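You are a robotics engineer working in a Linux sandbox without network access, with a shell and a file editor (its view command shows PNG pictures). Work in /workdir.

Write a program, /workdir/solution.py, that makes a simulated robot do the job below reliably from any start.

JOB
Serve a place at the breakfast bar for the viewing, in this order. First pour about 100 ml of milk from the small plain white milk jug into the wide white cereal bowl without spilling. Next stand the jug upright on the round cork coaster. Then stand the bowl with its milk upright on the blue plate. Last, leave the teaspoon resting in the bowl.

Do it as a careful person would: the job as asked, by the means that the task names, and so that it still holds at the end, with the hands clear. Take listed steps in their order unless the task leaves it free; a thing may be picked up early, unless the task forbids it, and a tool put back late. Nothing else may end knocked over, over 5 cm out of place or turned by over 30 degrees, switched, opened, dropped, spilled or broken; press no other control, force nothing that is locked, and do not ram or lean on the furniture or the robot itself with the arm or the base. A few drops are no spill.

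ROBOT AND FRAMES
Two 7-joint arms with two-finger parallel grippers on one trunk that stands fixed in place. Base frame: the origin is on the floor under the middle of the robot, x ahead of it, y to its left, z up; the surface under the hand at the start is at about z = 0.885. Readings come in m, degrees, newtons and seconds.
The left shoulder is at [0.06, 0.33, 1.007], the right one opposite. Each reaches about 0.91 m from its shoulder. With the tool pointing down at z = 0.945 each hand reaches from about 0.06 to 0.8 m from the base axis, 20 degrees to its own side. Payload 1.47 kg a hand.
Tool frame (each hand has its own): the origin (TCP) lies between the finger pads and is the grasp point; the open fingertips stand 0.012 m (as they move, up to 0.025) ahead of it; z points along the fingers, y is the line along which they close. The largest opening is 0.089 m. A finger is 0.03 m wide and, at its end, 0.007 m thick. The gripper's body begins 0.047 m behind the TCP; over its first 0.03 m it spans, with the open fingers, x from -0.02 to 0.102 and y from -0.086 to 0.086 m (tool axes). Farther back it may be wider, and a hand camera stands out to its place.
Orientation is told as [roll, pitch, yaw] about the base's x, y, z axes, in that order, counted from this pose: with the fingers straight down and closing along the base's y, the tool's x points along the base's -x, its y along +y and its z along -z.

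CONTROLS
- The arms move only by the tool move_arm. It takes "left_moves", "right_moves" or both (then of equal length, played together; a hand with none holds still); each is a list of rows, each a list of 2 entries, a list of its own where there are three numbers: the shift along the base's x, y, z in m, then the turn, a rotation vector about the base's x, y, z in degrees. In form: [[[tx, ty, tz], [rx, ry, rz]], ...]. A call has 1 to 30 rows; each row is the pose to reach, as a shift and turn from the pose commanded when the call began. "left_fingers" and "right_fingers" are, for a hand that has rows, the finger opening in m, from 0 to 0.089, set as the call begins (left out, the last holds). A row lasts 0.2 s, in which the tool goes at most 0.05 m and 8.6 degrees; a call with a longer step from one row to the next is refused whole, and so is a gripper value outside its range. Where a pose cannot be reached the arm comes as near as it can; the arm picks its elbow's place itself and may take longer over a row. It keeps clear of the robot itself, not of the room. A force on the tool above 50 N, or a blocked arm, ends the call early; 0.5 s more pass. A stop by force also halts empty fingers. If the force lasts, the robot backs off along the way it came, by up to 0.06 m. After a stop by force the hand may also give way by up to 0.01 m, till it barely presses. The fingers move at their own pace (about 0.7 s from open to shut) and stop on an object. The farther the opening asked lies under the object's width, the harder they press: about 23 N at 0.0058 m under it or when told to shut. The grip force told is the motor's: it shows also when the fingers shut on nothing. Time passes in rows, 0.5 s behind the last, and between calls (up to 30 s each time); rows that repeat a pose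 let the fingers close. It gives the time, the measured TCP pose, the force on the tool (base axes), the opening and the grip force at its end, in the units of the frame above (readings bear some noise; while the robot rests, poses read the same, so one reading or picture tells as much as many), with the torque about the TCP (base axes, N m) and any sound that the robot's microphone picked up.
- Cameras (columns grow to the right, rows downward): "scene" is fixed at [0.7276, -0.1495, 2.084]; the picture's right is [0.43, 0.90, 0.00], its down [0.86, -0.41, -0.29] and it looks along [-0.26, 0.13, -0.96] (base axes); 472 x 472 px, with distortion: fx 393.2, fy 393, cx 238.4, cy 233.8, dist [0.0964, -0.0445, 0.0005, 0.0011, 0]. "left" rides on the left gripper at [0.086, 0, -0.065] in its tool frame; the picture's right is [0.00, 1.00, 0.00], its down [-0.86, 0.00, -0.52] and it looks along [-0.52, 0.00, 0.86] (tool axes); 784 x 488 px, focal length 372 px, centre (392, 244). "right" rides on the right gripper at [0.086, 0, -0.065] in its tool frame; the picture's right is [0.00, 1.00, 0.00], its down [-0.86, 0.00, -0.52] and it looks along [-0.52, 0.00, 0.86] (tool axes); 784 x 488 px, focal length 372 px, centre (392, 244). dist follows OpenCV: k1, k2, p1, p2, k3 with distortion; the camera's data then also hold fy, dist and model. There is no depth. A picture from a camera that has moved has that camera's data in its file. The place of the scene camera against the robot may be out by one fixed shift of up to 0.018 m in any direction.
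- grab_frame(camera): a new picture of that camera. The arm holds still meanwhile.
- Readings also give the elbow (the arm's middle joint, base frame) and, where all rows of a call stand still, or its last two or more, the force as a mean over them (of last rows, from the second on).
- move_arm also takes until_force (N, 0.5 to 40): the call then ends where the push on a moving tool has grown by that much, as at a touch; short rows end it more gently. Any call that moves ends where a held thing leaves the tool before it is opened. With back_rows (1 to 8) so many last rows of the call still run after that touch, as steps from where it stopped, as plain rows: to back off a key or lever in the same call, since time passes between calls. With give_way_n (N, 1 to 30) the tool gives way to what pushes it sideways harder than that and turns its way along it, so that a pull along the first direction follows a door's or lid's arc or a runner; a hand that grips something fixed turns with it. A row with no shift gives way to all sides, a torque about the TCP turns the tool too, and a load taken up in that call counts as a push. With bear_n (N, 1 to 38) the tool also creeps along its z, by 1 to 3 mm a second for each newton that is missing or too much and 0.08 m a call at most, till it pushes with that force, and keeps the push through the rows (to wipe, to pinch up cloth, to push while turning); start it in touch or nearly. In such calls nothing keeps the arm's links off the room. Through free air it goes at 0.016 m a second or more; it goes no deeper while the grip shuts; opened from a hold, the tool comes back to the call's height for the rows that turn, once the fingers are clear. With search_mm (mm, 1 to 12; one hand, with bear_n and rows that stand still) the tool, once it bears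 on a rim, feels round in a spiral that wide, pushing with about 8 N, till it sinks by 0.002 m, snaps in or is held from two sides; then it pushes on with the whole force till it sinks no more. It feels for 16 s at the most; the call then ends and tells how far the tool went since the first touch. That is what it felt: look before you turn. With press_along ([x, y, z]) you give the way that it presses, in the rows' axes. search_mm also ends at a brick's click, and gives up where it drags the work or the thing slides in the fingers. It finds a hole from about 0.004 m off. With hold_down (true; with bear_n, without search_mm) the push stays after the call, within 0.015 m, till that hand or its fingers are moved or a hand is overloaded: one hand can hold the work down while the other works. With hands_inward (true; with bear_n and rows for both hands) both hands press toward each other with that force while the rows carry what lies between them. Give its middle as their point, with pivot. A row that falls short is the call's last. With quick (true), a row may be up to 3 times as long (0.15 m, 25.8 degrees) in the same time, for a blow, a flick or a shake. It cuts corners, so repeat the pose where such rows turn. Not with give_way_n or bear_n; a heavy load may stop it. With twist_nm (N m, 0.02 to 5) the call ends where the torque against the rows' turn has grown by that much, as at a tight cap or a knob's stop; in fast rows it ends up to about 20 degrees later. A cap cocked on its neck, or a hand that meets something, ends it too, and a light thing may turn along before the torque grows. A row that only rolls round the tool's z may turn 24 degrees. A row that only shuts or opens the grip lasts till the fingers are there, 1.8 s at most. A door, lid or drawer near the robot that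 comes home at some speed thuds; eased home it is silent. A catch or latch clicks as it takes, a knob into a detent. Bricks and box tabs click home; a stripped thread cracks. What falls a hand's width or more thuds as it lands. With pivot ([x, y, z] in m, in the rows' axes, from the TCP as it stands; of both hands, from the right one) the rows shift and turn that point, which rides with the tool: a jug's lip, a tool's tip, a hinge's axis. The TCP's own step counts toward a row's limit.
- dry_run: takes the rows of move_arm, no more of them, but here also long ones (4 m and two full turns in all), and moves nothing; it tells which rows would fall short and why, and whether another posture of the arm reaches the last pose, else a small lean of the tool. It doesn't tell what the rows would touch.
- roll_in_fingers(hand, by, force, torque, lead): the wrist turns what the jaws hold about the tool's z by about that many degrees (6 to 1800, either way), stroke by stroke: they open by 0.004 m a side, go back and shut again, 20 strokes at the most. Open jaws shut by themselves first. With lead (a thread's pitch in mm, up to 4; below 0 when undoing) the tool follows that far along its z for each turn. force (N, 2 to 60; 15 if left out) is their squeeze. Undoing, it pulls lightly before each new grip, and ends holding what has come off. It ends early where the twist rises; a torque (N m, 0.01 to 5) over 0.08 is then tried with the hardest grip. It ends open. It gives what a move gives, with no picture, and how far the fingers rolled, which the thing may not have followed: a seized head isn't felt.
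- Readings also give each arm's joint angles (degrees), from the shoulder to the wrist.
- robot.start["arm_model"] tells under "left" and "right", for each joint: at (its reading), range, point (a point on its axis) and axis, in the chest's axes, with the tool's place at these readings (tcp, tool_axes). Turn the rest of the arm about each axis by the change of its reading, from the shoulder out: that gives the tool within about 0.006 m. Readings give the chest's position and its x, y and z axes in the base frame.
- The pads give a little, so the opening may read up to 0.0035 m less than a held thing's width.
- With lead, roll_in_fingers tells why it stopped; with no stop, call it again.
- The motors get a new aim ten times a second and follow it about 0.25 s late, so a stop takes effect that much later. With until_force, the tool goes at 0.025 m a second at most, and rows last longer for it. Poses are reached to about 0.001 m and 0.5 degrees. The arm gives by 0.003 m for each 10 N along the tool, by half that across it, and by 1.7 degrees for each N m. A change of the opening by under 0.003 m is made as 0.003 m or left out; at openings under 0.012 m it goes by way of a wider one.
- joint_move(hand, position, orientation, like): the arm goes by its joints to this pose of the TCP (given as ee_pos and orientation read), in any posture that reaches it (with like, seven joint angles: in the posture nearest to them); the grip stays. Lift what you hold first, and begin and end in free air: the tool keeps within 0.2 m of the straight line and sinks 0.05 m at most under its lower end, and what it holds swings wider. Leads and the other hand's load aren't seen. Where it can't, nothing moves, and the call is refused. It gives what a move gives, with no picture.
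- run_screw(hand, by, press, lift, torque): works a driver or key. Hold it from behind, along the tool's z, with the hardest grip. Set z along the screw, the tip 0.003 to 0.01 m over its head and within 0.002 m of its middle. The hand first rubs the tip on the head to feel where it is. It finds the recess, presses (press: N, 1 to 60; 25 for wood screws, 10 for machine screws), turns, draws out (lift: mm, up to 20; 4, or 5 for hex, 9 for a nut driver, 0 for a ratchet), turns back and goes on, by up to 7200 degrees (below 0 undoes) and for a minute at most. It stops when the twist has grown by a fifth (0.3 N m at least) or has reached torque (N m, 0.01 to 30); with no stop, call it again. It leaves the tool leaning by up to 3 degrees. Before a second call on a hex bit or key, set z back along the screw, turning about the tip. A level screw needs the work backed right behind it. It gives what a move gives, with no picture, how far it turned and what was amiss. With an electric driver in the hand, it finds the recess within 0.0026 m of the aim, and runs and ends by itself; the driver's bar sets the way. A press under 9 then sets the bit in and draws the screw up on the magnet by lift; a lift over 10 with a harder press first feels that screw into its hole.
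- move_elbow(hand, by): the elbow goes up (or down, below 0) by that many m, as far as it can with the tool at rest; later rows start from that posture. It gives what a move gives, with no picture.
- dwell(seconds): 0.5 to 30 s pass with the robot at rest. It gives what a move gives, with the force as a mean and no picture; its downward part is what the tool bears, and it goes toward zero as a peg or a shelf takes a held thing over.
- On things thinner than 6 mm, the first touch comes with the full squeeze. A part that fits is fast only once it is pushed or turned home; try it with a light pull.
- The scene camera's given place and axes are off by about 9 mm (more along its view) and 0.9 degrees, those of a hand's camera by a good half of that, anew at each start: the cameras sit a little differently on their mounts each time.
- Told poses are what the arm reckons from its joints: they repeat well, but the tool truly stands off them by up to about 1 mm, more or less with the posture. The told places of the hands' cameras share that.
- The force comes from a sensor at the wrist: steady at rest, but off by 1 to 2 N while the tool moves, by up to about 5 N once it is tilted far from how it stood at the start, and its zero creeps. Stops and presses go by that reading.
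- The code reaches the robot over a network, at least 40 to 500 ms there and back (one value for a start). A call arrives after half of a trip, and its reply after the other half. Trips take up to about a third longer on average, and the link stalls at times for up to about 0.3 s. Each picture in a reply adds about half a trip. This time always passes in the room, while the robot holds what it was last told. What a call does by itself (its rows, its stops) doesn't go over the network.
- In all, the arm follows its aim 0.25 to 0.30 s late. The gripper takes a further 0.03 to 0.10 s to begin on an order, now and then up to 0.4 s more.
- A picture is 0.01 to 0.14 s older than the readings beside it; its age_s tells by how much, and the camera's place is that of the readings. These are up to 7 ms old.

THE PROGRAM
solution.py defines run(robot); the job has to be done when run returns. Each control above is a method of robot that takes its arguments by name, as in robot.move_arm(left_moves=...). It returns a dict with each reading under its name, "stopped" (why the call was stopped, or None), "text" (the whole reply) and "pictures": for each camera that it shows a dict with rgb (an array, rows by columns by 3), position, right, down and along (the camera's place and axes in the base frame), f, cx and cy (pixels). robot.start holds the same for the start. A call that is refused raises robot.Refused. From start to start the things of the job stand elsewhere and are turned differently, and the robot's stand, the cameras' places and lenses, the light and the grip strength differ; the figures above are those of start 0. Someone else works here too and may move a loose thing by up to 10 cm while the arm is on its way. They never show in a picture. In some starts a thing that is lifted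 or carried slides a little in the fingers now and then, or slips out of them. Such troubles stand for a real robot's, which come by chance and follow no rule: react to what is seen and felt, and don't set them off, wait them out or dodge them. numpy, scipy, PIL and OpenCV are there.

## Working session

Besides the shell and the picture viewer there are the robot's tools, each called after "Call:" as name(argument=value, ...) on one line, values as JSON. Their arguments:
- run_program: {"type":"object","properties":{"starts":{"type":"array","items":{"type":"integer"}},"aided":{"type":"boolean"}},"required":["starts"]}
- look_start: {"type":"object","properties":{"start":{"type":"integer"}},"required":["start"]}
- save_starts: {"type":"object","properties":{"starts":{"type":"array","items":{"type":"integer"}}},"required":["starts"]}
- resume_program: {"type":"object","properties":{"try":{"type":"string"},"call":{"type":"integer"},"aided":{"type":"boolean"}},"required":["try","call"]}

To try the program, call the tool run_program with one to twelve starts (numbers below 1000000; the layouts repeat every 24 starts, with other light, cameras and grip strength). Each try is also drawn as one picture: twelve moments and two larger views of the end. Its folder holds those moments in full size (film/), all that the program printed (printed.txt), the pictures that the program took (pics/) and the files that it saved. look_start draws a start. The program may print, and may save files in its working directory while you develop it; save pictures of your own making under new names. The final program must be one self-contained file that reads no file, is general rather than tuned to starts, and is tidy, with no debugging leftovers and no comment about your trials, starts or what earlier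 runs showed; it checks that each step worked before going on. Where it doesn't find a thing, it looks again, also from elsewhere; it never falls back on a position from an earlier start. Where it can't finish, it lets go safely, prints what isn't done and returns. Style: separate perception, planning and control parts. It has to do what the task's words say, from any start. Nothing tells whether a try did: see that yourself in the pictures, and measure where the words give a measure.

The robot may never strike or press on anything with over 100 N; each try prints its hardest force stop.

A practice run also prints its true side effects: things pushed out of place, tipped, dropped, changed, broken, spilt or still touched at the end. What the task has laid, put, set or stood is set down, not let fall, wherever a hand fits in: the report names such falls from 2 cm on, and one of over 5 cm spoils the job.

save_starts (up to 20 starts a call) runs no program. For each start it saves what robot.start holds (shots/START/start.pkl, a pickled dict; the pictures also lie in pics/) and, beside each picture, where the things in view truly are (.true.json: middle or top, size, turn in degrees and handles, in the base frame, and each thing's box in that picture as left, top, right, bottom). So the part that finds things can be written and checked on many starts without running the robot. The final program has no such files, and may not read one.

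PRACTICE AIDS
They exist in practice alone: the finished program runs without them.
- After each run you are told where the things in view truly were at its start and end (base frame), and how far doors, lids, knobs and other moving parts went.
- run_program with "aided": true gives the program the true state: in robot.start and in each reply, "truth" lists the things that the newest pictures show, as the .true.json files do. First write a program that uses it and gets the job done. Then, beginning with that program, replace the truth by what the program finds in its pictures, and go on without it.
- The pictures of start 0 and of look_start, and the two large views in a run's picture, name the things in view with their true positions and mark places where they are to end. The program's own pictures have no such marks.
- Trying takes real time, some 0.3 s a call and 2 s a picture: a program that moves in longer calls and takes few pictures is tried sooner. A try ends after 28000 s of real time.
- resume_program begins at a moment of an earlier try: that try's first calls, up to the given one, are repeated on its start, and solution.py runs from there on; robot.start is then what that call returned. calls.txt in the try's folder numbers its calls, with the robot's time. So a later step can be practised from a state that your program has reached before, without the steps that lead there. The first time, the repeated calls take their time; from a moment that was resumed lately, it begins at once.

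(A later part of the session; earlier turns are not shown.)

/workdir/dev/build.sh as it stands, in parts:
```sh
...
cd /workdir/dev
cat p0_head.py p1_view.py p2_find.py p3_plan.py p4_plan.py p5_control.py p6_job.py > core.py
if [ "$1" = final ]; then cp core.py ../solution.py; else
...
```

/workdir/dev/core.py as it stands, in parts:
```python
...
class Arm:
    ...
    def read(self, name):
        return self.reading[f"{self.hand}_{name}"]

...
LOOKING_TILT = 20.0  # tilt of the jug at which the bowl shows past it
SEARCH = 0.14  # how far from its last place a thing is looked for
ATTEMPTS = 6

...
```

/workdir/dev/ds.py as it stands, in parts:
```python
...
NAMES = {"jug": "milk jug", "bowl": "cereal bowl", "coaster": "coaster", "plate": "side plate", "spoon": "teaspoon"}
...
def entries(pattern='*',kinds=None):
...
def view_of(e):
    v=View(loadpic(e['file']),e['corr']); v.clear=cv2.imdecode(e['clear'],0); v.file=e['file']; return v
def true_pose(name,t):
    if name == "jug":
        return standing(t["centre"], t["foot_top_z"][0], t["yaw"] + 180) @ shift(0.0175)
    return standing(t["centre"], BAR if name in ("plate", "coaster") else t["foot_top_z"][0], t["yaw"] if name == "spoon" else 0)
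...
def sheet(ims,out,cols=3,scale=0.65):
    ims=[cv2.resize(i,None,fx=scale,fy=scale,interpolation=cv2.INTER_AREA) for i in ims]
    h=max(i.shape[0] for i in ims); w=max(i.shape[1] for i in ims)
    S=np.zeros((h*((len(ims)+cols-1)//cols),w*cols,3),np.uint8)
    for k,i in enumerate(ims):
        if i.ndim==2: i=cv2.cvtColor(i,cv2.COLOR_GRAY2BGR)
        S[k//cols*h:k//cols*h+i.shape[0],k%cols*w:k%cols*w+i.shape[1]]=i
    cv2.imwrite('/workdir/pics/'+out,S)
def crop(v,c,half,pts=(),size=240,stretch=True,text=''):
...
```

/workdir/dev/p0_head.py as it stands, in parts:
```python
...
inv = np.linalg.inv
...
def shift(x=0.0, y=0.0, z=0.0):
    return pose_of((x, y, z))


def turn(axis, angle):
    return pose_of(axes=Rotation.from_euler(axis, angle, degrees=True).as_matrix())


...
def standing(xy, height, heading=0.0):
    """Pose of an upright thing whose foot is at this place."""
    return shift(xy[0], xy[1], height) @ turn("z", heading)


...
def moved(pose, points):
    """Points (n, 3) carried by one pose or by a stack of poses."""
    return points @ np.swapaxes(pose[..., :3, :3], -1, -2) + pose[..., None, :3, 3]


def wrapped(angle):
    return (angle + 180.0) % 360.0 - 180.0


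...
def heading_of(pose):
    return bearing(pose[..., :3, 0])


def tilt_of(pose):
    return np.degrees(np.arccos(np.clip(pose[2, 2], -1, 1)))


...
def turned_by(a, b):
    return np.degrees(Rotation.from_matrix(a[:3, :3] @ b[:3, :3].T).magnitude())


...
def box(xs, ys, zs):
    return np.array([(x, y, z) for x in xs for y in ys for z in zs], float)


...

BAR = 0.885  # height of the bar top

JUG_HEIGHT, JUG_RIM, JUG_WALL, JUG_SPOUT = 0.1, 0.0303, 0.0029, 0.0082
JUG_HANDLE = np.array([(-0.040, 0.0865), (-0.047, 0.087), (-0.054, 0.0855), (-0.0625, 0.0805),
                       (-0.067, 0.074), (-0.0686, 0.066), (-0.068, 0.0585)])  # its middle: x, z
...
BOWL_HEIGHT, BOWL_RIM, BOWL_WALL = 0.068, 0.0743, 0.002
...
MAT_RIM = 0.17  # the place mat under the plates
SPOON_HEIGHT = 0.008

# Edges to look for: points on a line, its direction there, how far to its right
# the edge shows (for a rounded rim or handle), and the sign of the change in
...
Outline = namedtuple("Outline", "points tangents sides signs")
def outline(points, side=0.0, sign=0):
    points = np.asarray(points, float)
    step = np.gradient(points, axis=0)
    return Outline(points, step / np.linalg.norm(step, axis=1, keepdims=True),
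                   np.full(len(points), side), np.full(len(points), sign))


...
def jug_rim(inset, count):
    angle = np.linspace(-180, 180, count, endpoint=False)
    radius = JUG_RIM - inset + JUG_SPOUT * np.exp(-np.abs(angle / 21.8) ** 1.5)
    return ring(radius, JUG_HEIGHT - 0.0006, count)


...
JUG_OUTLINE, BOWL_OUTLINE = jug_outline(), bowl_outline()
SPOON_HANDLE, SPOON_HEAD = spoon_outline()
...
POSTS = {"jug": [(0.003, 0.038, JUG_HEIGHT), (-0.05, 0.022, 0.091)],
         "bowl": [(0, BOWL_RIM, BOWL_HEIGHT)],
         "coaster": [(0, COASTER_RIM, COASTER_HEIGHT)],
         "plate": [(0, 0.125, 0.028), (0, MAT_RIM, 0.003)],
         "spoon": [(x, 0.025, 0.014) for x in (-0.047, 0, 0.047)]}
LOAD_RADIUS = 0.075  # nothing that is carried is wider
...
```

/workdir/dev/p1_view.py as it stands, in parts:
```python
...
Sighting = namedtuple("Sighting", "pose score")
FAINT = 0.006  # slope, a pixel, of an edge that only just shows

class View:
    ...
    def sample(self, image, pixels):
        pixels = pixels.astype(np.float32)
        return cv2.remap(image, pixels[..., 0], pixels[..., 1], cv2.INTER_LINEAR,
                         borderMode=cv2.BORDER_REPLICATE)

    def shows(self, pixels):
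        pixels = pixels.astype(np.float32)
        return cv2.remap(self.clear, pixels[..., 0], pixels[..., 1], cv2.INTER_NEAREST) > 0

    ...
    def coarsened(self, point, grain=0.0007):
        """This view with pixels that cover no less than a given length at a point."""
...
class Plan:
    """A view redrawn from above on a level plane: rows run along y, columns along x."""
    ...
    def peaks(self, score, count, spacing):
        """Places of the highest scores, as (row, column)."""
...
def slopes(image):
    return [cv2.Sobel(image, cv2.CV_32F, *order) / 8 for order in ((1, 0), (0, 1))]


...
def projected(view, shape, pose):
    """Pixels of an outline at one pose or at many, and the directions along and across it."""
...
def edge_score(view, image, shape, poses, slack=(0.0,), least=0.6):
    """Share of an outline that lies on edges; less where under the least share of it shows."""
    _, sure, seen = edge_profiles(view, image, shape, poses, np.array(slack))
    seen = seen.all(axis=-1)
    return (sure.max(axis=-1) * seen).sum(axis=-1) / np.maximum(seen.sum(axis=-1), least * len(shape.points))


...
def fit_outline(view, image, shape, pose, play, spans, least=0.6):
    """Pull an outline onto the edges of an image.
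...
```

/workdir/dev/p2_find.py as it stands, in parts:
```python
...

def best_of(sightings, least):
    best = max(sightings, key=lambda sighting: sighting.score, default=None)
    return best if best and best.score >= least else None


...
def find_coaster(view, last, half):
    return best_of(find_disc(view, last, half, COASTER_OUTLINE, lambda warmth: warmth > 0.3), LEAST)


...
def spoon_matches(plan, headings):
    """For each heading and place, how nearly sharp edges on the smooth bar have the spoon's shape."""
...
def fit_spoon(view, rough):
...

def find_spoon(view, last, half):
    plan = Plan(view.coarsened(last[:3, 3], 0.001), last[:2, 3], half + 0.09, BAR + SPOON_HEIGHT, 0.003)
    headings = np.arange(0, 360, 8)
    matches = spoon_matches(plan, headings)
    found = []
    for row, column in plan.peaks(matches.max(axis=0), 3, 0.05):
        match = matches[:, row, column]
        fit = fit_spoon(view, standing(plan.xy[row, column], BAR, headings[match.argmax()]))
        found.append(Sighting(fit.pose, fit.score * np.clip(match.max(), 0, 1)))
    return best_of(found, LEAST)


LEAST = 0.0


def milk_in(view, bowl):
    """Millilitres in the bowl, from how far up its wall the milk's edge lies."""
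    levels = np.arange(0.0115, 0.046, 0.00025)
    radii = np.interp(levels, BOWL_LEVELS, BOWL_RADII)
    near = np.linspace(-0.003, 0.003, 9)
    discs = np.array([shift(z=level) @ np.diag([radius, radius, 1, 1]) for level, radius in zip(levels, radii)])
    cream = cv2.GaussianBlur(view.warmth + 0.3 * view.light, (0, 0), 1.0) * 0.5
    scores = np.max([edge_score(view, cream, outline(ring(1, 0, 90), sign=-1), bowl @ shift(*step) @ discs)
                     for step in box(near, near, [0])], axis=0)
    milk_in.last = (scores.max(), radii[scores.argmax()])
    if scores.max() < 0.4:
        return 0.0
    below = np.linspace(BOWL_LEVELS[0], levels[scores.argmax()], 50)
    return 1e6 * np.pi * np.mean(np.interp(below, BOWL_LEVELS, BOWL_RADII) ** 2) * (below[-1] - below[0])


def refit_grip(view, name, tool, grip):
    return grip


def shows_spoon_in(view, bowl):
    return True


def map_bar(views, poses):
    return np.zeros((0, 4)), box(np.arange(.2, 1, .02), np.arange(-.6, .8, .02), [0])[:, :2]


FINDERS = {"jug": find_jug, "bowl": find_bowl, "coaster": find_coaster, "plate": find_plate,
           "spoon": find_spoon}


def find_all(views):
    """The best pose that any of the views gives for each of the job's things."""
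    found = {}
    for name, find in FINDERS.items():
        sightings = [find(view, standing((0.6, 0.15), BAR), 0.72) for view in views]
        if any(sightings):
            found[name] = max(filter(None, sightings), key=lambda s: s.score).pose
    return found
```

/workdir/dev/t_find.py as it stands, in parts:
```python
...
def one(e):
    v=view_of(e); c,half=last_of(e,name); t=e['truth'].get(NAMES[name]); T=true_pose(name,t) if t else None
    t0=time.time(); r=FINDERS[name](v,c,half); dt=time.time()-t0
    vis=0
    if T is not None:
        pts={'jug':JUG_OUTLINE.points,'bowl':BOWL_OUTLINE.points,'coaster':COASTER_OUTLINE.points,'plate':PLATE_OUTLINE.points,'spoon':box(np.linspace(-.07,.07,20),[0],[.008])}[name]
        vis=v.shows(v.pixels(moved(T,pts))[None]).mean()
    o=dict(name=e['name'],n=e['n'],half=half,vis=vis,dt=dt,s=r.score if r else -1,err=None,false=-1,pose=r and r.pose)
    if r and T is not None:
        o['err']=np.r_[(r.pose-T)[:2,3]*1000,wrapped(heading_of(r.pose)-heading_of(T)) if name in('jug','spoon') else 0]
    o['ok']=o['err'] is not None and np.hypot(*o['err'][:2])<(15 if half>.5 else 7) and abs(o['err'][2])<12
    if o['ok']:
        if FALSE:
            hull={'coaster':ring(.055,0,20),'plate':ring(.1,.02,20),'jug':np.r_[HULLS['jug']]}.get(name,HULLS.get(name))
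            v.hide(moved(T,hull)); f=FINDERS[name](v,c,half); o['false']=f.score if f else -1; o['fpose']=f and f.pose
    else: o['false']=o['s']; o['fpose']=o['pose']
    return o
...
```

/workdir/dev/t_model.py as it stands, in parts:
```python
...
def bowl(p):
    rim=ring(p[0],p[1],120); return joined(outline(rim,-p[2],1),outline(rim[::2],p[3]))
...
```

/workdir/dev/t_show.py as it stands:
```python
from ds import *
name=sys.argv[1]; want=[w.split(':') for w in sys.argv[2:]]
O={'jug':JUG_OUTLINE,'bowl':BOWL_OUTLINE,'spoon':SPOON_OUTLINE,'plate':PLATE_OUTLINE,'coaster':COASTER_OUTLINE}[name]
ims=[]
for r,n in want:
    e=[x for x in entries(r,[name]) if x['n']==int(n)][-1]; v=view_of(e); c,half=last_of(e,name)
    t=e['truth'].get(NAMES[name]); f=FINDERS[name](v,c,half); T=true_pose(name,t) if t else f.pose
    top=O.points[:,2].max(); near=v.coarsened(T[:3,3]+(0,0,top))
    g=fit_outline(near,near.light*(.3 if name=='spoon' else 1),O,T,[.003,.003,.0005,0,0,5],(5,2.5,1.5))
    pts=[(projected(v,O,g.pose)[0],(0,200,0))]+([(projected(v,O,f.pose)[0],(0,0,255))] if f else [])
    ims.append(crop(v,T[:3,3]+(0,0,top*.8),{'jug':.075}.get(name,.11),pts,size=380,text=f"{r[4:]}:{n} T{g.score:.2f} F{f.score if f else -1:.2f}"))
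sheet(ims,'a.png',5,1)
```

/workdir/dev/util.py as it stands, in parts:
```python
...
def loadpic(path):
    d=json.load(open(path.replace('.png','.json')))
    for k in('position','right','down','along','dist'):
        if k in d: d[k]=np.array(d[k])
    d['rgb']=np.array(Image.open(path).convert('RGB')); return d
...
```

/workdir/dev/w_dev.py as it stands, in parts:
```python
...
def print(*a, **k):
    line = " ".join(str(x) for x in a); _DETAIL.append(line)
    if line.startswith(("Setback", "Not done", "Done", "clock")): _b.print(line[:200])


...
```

```bash
cd /workdir/dev; python3 - <<'E'
s=open('p2_find.py').read()
s=s.replace(", LEAST)",")").replace("LEAST = 0.0\n\n\n","")
s=s.replace('''def best_of(sightings, least):
    best = max(sightings, key=lambda sighting: sighting.score, default=None)
    return best if best and best.score >= least else None
''','''def best_of(sightings):
    return max(sightings, key=lambda sighting: sighting.score, default=Sighting(None, 0.0))
''')
a=s.index('def find_spoon(view'); b=s.index('def milk_in')
s=s[:a]+'''def find_spoon(view, last, half):
    plan = Plan(view.coarsened(last[:3, 3], 0.001), last[:2, 3], half + 0.09, BAR + SPOON_HEIGHT, 0.003)
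    headings = np.arange(0, 360, 8)
    matches = spoon_matches(plan, headings)
    best = matches.max(axis=0)
    roughs = [standing(plan.xy[index], BAR, headings[matches[(..., *index)].argmax()])
              for index in plan.peaks(best, 3, 0.05)]
    found = []
    for rough in [standing(last[:2, 3], BAR, heading_of(last))] + roughs:
        fit = fit_spoon(view, rough)
        near = np.linalg.norm(plan.xy - fit.pose[:2, 3], axis=2) < 0.008
        alike = np.abs(wrapped(headings - heading_of(fit.pose))) < 8
        found.append(Sighting(fit.pose, fit.score * matches[alike][:, near].max(initial=0)))
    return best_of(found)


# How a thing is found, and the least scores to trust: anywhere, and near its last place.
Finder = namedtuple("Finder", "find anywhere nearby")
FINDERS = {"jug": Finder(find_jug, 0.66, 0.6), "bowl": Finder(find_bowl, 0.58, 0.36),
           "coaster": Finder(find_coaster, 0.75, 0.45), "plate": Finder(find_plate, 0.7, 0.4),
           "spoon": Finder(find_spoon, 0.53, 0.43)}


def find_near(view, name, last):
    """The pose of a thing near its last one, or None."""
    sighting = FINDERS[name].find(view, last, SEARCH)
    return sighting.pose if sighting.score > FINDERS[name].nearby else None


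def find_all(views):
    """The best pose that any of the views gives for each of the job's things."""
    found = {}
    for name, finder in FINDERS.items():
        best = best_of(finder.find(view, standing(WORKPLACE, BAR), WORKPLACE_HALF) for view in views)
        if best.score > finder.anywhere:
            found[name] = best.pose
    return found


'''+s[b:]
a=s.index('def refit_grip')
s=s[:a]+'''def refit_grip(view, name, tool, grip):
    """The tool's pose in the frame of what it holds, which may have slid or swung between the pads."""
    if name == "spoon":
        return grip
    shape = JUG_OUTLINE if name == "jug" else BOWL_OUTLINE
    near = view.coarsened(tool[:3, 3], 0.0005)
    shape = shape._replace(points=moved(inv(grip), shape.points), tangents=shape.tangents @ grip[:3, :3])
    play = [0.004, 0.002, 0.004, 1.5, 6, 1.5]
    best = fit_outline(near, near.light, shape, tool, play, (6, 4, 2.5, 2))
    if best.score < 0.8:
        coarse = view.coarsened(tool[:3, 3], 0.0012)
        steps = np.arange(-0.02, 0.0201, 0.002)
        poses = tool @ np.array([shift(x, 0, z) @ turn("y", swing) for swing in range(-40, 41, 5) for x in [0] for z in [0]])
        poses = (tool @ np.array([shift(*step) for step in box(steps, [0], steps)]))[:, None] @ (inv(tool) @ poses)
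        poses = poses.reshape(-1, 4, 4)
        scores = edge_score(coarse, coarse.light, shape, poses, least=0.8)
        other = best_of(fit_outline(near, near.light, shape, poses[i], play, (4, 2.5, 2)) for i in np.argsort(-scores)[:4])
        best = other if other.score > best.score + 0.05 else best
    refit_grip.last = best.score
    return grip @ inv(best.pose) @ tool if best.score > 0.45 else grip


def shows_spoon_in(view, bowl):
    """Whether a spoon's handle rises from the bowl's floor over its rim."""
    near = view.coarsened(bowl[:3, 3] + (0, 0, BOWL_HEIGHT), 0.001)
    handle = Outline(*(part[SPOON_HANDLE.points[:, 0] < 0] for part in SPOON_HANDLE))
    leaning = np.array([shift(0, aside, 0) @ SPOON_RESTING @ turn("y", lean)
                        for aside in np.linspace(-0.02, 0.02, 11) for lean in (-5, 0)])
    poses = np.array([standing(bowl[:2, 3], bowl[2, 3], heading) for heading in range(0, 360, 3)])[:, None] @ leaning
    poses = poses.reshape(-1, 4, 4)
    dim = 0.3 * near.light
    pose = poses[edge_score(near, dim, handle, poses).argmax()]
    shows_spoon_in.last = fit_outline(near, dim, handle, pose, [0.003, 0.003, 0.003, 0, 3, 3], (2.5, 1.5))
    return shows_spoon_in.last.score > 0.5


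def disc(radius, cell):
    size = 2 * round(radius / cell) + 1
    return cv2.getStructuringElement(cv2.MORPH_ELLIPSE, (size, size))


def map_bar(views, poses):
    """Where other things stand, as posts (x, y, radius, top), and places where the bar is bare."""
    cell = 0.005
    steps = np.arange(-WORKPLACE_HALF, WORKPLACE_HALF, cell)
    points = np.dstack([*np.meshgrid(steps + WORKPLACE[0], steps + WORKPLACE[1]), np.full((len(steps),) * 2, BAR)])
    seen, open_, plain = (np.zeros(points.shape[:2], bool) for _ in range(3))
    for view in views:
        pixels = view.pixels(points)
        shown = view.shows(pixels)
        slope = cv2.dilate(np.hypot(*slopes(cv2.GaussianBlur(view.light, (0, 0), 1.2))), np.ones((5, 5), np.uint8))
        smooth = shown & (view.sample(slope, pixels) < 0.03)
        _, labels, sizes, _ = cv2.connectedComponentsWithStats(smooth.astype(np.uint8), connectivity=4)
        wide = smooth & (sizes[labels, cv2.CC_STAT_AREA] * cell ** 2 > 0.04)
        seen |= shown
        open_ |= wide
        plain |= wide & (view.sample(view.light, pixels) > -0.3)
    taken = (seen & ~open_).astype(np.uint8)
    for name, pose in poses.items():
        for x, radius, _ in POSTS[name]:
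            taken[np.linalg.norm((points - (pose @ shift(x))[:3, 3])[..., :2], axis=2) < radius + 0.015] = 0
    taken = cv2.morphologyEx(taken, cv2.MORPH_OPEN, disc(0.035, cell))
    tops = BAR + np.minimum(0.05 + 1.3 * cell * cv2.distanceTransform(taken, cv2.DIST_L2, 3), CLUTTER_HEIGHT)
    clutter = np.dstack([points[..., :2], np.full(taken.shape, 0.025), tops])[::8, ::8][taken[::8, ::8] > 0]
    bare = cv2.erode(plain.astype(np.uint8), disc(LOAD_RADIUS, cell))
    map_bar.last = seen, open_, plain, taken, bare
    return clutter, points[::4, ::4, :2][bare[::4, ::4] > 0]
'''
open('p2_find.py','w').write(s)
s=open('p0_head.py').read()
s=s.replace('''BAR = 0.885  # height of the bar top
''','''BAR = 0.885  # height of the bar top
WORKPLACE, WORKPLACE_HALF = (0.6, 0.15), 0.75  # the square about all that the arms reach on it
CLUTTER_HEIGHT = 0.14  # taken for other things on the bar
''').replace('''SPOON_HEIGHT = 0.008
''','''SPOON_HEIGHT = 0.008
SPOON_RESTING = shift(0, 0, 0.016) @ turn("y", 38) @ shift(-0.046)  # in the bowl's frame
''')
open('p0_head.py','w').write(s)
s=open('p1_view.py').read()
s=s.replace("FAINT = 0.006","SEARCH = 0.14  # how far from its last place a thing is looked for\nFAINT = 0.006"); open('p1_view.py','w').write(s)
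for f in ('t_find.py','t_show.py'):
    s=open(f).read().replace("FINDERS[name](","FINDERS[name].find("); open(f,'w').write(s)
E
cat > t_map.py <<'E'
from ds import *
ims=[]
for m in entries(sys.argv[1],['map']):
    E={e['n']:e for e in entries(m['name'],['jug']) if e['n'] in m['ns']}
    V=[view_of(E[n]) for n in m['ns']]; t0=time.time(); cl,bare=map_bar(V,m['poses'])
    seen,op,pl,tk,br=map_bar.last
    cell=.005; steps=np.arange(-WORKPLACE_HALF,WORKPLACE_HALF,cell); P=np.dstack([*np.meshgrid(steps+WORKPLACE[0],steps+WORKPLACE[1]),np.full((len(steps),)*2,BAR)])
    im=np.zeros(seen.shape+(3,)); w=np.zeros(seen.shape)+1e-6
    for v in V:
        px=v.pixels(P); s=v.shows(px); im+=v.sample(loadpic(v.file)['rgb'][...,::-1].copy(),px)*s[...,None]; w+=s
    im=(im/w[...,None]); im[tk>0]=im[tk>0]*.5+(0,0,120); im[br>0]=im[br>0]*.6+(0,90,0); im[seen&~op&(tk==0)]*=(1,.7,.7)
    im=np.clip(im,0,255).astype(np.uint8).transpose(1,0,2)[::-1,::-1].copy(); cv2.putText(im,m['name'][4:],(2,12),0,.4,(0,255,255),1); ims.append(im)
print(time.time()-t0); sheet(ims[-15:],'a.png',5,1.25)
E
python3 t_map.py '0*'
python3 - <<'E'
from ds import *
for e in entries('0*',['inbowl']):
    v=view_of(e); r=shows_spoon_in(v,e['args'][0]); print(e['name'],r,round(shows_spoon_in.last.score,2),end='; ')
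print()
for e in entries('009*',['bowl']):
    if e['args'][1]<.5 and e['n'] in (14,18,19,25,30): v=view_of(e); shows_spoon_in(v,true_pose('bowl',e['truth'][NAMES['bowl']])); print(e['name'][-2:],e['n'],round(shows_spoon_in.last.score,2),end='; ')
print()
for e in entries('0*',['grip']):
    name,tool,grip=e['args']
    if name=='spoon' or e['name'][-2:] not in ('48','49','52','54') or (e['name'][-2:]=='52' and e['n']>21) or (e['name']=='008_start48' and e['n']>13): continue
    v=view_of(e); t0=time.time(); g=refit_grip(v,name,tool,grip); t=e['truth'].get(NAMES[name]); P=tool@inv(g); P0=tool@inv(grip)
    print(e['name'],e['n'],name,f's{refit_grip.last:.2f}','d',((P-P0)[:3,3]*1000).round(1),f'turn {turned_by(P,P0):.1f} tilt {tilt_of(P):.1f} vs',t and t['tilt'],f'dtcp {((g-grip)[:3,3]*1000).round(1)} {time.time()-t0:.1f}s')
E
```

```text
0.13051795959472656
008_start51 True 0.92; 009_start48 True 0.82; 009_start49 True 0.89; 009_start50 True 0.79; 009_start54 False 0.31; 009_start55 True 0.57; 
48 14 0.02; 48 18 0.08; 48 19 0.26; 48 25 -0.04; 49 14 0.0; 49 18 -0.02; 49 19 0.02; 49 25 0.07; 50 14 0.02; 50 18 0.01; 50 19 0.27; 50 25 -0.05; 52 18 0.17; 52 19 0.13; 52 25 0.0; 52 30 0.1; 54 18 0.1; 54 19 0.06; 54 25 0.17; 54 30 -0.05; 55 18 0.05; 55 19 0.0; 55 25 0.3; 55 30 -0.06; 
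008_start48 7 jug s0.76 d [ 9.8  7.3 -7.5] turn 4.7 tilt 4.6 vs 0 dtcp [-3.9  0.5  8.7] 0.3s
008_start48 8 jug s0.90 d [17.5 -9.6 -7.2] turn 9.5 tilt 9.5 vs 0 dtcp [-3.  -0.6 10.2] 0.2s
008_start48 9 jug s0.80 d [ 18.7 -10.2 -18.3] turn 10.4 tilt 9.8 vs 8 dtcp [-7.2 -0.5 14.1] 0.2s
008_start48 10 jug s0.87 d [ -9.6   5.1 -13.6] turn 11.9 tilt 32.2 vs 11 dtcp [-17.2  -1.9  14. ] 0.2s
008_start48 11 jug s0.89 d [-12.5   6.8  -8.1] turn 15.9 tilt 36.3 vs 15 dtcp [-18.5  -1.8   9.7] 0.2s
008_start48 12 jug s0.84 d [  5.9  -3.  -19.7] turn 3.1 tilt 23.0 vs 15 dtcp [-18.4  -1.7  15.1] 0.2s
008_start48 13 jug s0.84 d [ 37.4 -20.6 -15.2] turn 23.1 tilt 3.1 vs 16 dtcp [-4.6 -0.4 12.5] 0.2s
009_start48 9 jug s0.73 d [-2.  -2.4  0.7] turn 2.4 tilt 2.4 vs 0 dtcp [-0.3 -0.5 -1. ] 0.3s
009_start48 10 jug s0.81 d [-2.4  2.3  0.3] turn 2.5 tilt 2.7 vs 0 dtcp [-0.6 -1.8 -0.7] 0.0s
009_start48 11 jug s0.78 d [-2.5  2.4  2.1] turn 2.9 tilt 22.6 vs 20 dtcp [-0.5 -1.9 -1.2] 0.2s
009_start48 12 jug s0.78 d [-2.1  2.3  2.2] turn 2.5 tilt 23.0 vs 20 dtcp [-0.2 -1.7 -1.4] 0.3s
009_start48 13 jug s0.80 d [-2.3  1.9  1.8] turn 2.6 tilt 22.7 vs 20 dtcp [-0.4 -1.5 -1.1] 0.0s
009_start48 14 jug s0.92 d [-28.5  21.2 -14.8] turn 17.5 tilt 37.8 vs 20 dtcp [-7.3 -1.7 26.5] 0.3s
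009_start48 15 jug s0.88 d [-34.2  -5.7 -26.1] turn 21.2 tilt 21.2 vs 0 dtcp [-8.6 -0.7 27.4] 0.3s
009_start48 16 jug s0.91 d [-37.7  -8.1 -24.6] turn 23.5 tilt 23.5 vs 0 dtcp [-9.  -0.6 26.8] 0.2s
009_start48 22 bowl s0.58 d [ 2.5 -5.2  1.4] turn 1.9 tilt 2.4 vs 1 dtcp [-2.7  3.   0.8] 0.5s
009_start48 23 bowl s0.53 d [ 5.  -6.2 -0.2] turn 3.9 tilt 4.0 vs 1 dtcp [-3.1  4.   2. ] 0.4s
009_start48 24 bowl s0.55 d [ 4.4 -4.8  1.1] turn 3.6 tilt 3.5 vs 1 dtcp [-3.1  3.   0.5] 0.4s
009_start49 9 jug s0.79 d [ -9.6  10.1 -29.3] turn 9.2 tilt 9.2 vs 0 dtcp [-4.7  2.1 29.2] 0.2s
009_start49 10 jug s0.76 d [-2.9  0.5 -9.6] turn 4.3 tilt 4.2 vs 0 dtcp [-4.1  1.8  9.1] 0.2s
009_start49 11 jug s0.77 d [-10.5  -0.2  -8.7] turn 8.0 tilt 27.4 vs 20 dtcp [-6.4  2.1 10.7] 0.2s
009_start49 12 jug s0.75 d [ -3.   -3.2 -19. ] turn 3.3 tilt 21.8 vs 18 dtcp [-5.2  2.8 19. ] 0.2s
009_start49 13 jug s0.77 d [-41.8  -4.2 -10.6] turn 24.3 tilt 43.2 vs 15 dtcp [-10.9   5.7  26.1] 0.3s
009_start49 14 jug s0.79 d [-38.8  -3.6 -16.5] turn 21.6 tilt 40.4 vs 16 dtcp [-11.    6.6  29.3] 0.2s
009_start49 15 jug s0.74 d [ -2.1   1.4 -27.5] turn 4.7 tilt 4.8 vs 6 dtcp [-6.2  3.2 26.9] 0.4s
009_start49 16 jug s0.78 d [-27.8  17.4 -25.2] turn 21.9 tilt 21.8 vs 6 dtcp [-10.    6.   27.2] 0.4s
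009_start49 22 bowl s0.53 d [1.3 3.1 2.6] turn 0.6 tilt 1.2 vs 1 dtcp [-0.8 -2.6 -1.9] 0.7s
009_start49 23 bowl s0.45 d [0. 0. 0.] turn 0.0 tilt 0.2 vs 1 dtcp [0. 0. 0.] 0.4s
009_start49 24 bowl s0.37 d [0. 0. 0.] turn 0.0 tilt 0.4 vs 0 dtcp [0. 0. 0.] 0.5s
009_start52 9 jug s0.77 d [-2.5 -1.5  7.3] turn 1.1 tilt 1.0 vs 0 dtcp [-3.7  2.1 -7.2] 0.3s
009_start52 14 jug s0.78 d [ 13.  -11.4  -8.3] turn 7.6 tilt 7.5 vs 0 dtcp [-4.3 -0.7 10.4] 0.2s
009_start52 15 jug s0.91 d [-22.2  14.  -33.2] turn 18.3 tilt 18.4 vs 3 dtcp [-13.4   0.1  33.7] 0.3s
009_start52 16 jug s0.85 d [-17.6  10.6  -9.9] turn 15.7 tilt 35.7 vs 6 dtcp [-12.9  -0.   15.3] 0.2s
009_start52 17 jug s0.90 d [-33.2  21.1   1.9] turn 31.7 tilt 51.9 vs 8 dtcp [-20.3  -0.5  13.8] 0.3s
009_start52 18 jug s0.89 d [-34.   20.1   2.9] turn 33.7 tilt 53.7 vs 14 dtcp [-22.8  -0.9  12.3] 0.3s
009_start52 19 jug s0.87 d [-33.8  19.8   2.3] turn 33.4 tilt 53.2 vs 14 dtcp [-22.9  -1.1  12.4] 0.3s
009_start52 20 jug s0.81 d [-26.4  16.6   5.4] turn 24.6 tilt 44.4 vs 14 dtcp [-10.6  -0.1   7.8] 0.2s
009_start52 21 jug s0.74 d [-28.3  17.4 -15.9] turn 25.3 tilt 25.2 vs 14 dtcp [-14.4  -0.7  17.7] 0.2s
009_start54 9 jug s0.71 d [-7.2  0.6 -3. ] turn 5.3 tilt 5.5 vs 0 dtcp [ 1.4 -1.7  2.4] 0.2s
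009_start54 14 jug s0.79 d [ 2.  -4.2  1.2] turn 3.6 tilt 3.6 vs 0 dtcp [-0.8 -0.1 -1.7] 0.2s
009_start54 15 jug s0.79 d [-0.7 -3.3  0.8] turn 2.4 tilt 2.7 vs 0 dtcp [-0.3  0.3 -1.2] 0.2s
009_start54 16 jug s0.90 d [-11.6 -22.9 -21.1] turn 10.8 tilt 30.4 vs 20 dtcp [-4.8 -0.4 27.8] 0.2s
009_start54 17 jug s0.89 d [-11.1 -20.2 -22.8] turn 8.9 tilt 29.1 vs 20 dtcp [-4.6 -0.4 28.5] 0.2s
009_start54 18 jug s0.95 d [-13.1 -23.8 -20. ] turn 11.9 tilt 32.3 vs 20 dtcp [-5.6 -0.3 27.4] 0.2s
009_start54 19 jug s0.95 d [-12.4 -27.7 -19.5] turn 13.7 tilt 33.6 vs 20 dtcp [-6.  -0.5 28.2] 0.2s
009_start54 20 jug s0.84 d [-28.   -9.8 -26.8] turn 17.6 tilt 17.9 vs 0 dtcp [-6.3  0.9 27.5] 0.2s
009_start54 21 jug s0.88 d [-31.6 -11.4 -26.1] turn 19.9 tilt 19.9 vs 0 dtcp [-6.8  0.9 27.3] 0.2s
009_start54 27 bowl s0.66 d [ 3.2 -9.  -1.4] turn 4.9 tilt 5.0 vs 1 dtcp [-3.   2.7  6.6] 0.5s
009_start54 28 bowl s0.65 d [ 3.5 -5.4  0.9] turn 2.0 tilt 2.0 vs 1 dtcp [-1.   4.   1.6] 0.4s
009_start54 29 bowl s0.68 d [ 3.3 -4.8  2. ] turn 1.6 tilt 1.6 vs 1 dtcp [-1.4  3.7 -0.1] 0.5s
```

View /workdir/pics/a.png

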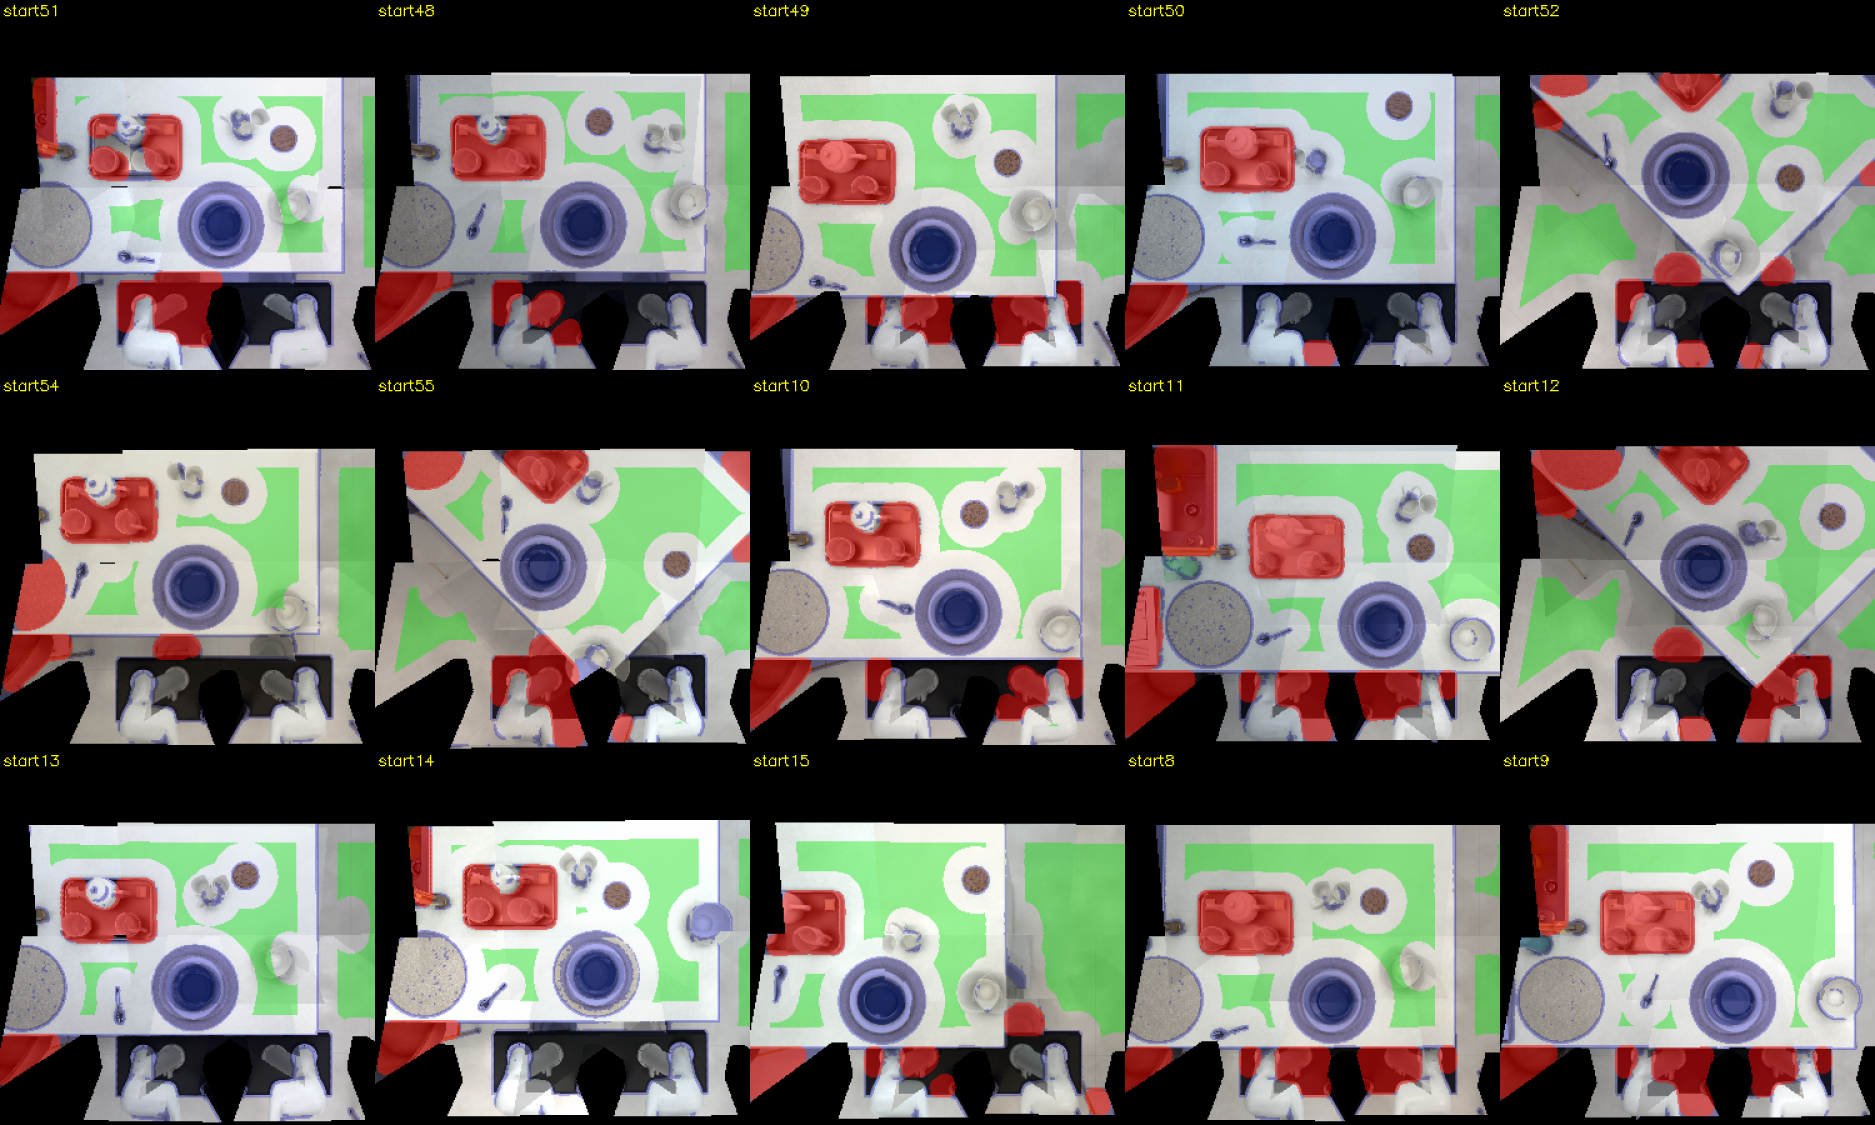

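```bash
cd /workdir/dev; python3 - <<'E'
from ds import *
ims=[]
for r,n in (('009_start48',9),('009_start48',14),('009_start48',16),('009_start49',9),('009_start49',14),('009_start54',9),('009_start54',18),('009_start52',15),('009_start52',16),('009_start52',18)):
    e=[x for x in entries(r,['grip']) if x['n']==n][0]; v=view_of(e); name,tool,grip=e['args']; P=tool@inv(grip)
    pts=np.r_[projected(v,JUG_OUTLINE,P)[0]]; o=projected(v,outline(jug_rim(.0015,72)-(0,0,.001),.0015),P)[0]
    im=crop(v,P[:3,3]+P[:3,:3]@(0,0,.1),.045,[(pts+d,(0,0,255)) for d in ((0,0),(.8,0),(0,.8))]+[(o+d,(0,200,0)) for d in ((0,0),(.8,0),(0,.8))],size=380,text=f'{r}:{n}'); ims.append(im)
e=[x for x in entries('009_start54',['inbowl'])][0]; v=view_of(e); shows_spoon_in(v,e['args'][0])
ims.append(crop(v,e['args'][0][:3,3]+(0,0,.06),.12,[(moved(shows_spoon_in.last.pose,SPOON_HANDLE.points),(0,0,255))],size=380,stretch=False))
e=[x for x in entries('009_start55',['inbowl'])][0]; v=view_of(e); shows_spoon_in(v,e['args'][0])
ims.append(crop(v,e['args'][0][:3,3]+(0,0,.06),.12,[(moved(shows_spoon_in.last.pose,SPOON_HANDLE.points),(0,0,255))],size=380,stretch=False))
for r,n in (('009_start48',22),('009_start49',22),('009_start49',24)):
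    e=[x for x in entries(r,['grip']) if x['n']==n][0]; v=view_of(e); name,tool,grip=e['args']; P=tool@inv(grip)
    pts=projected(v,BOWL_OUTLINE,P)[0]
    ims.append(crop(v,P[:3,3]+P[:3,:3]@(0,0,.05),.1,[(pts+d,(0,0,255)) for d in ((0,0),(1,0),(0,1))],size=380,text=f'{r}:{n}'))
sheet(ims,'a.png',5,1)
E
```

```text
(no output)
```

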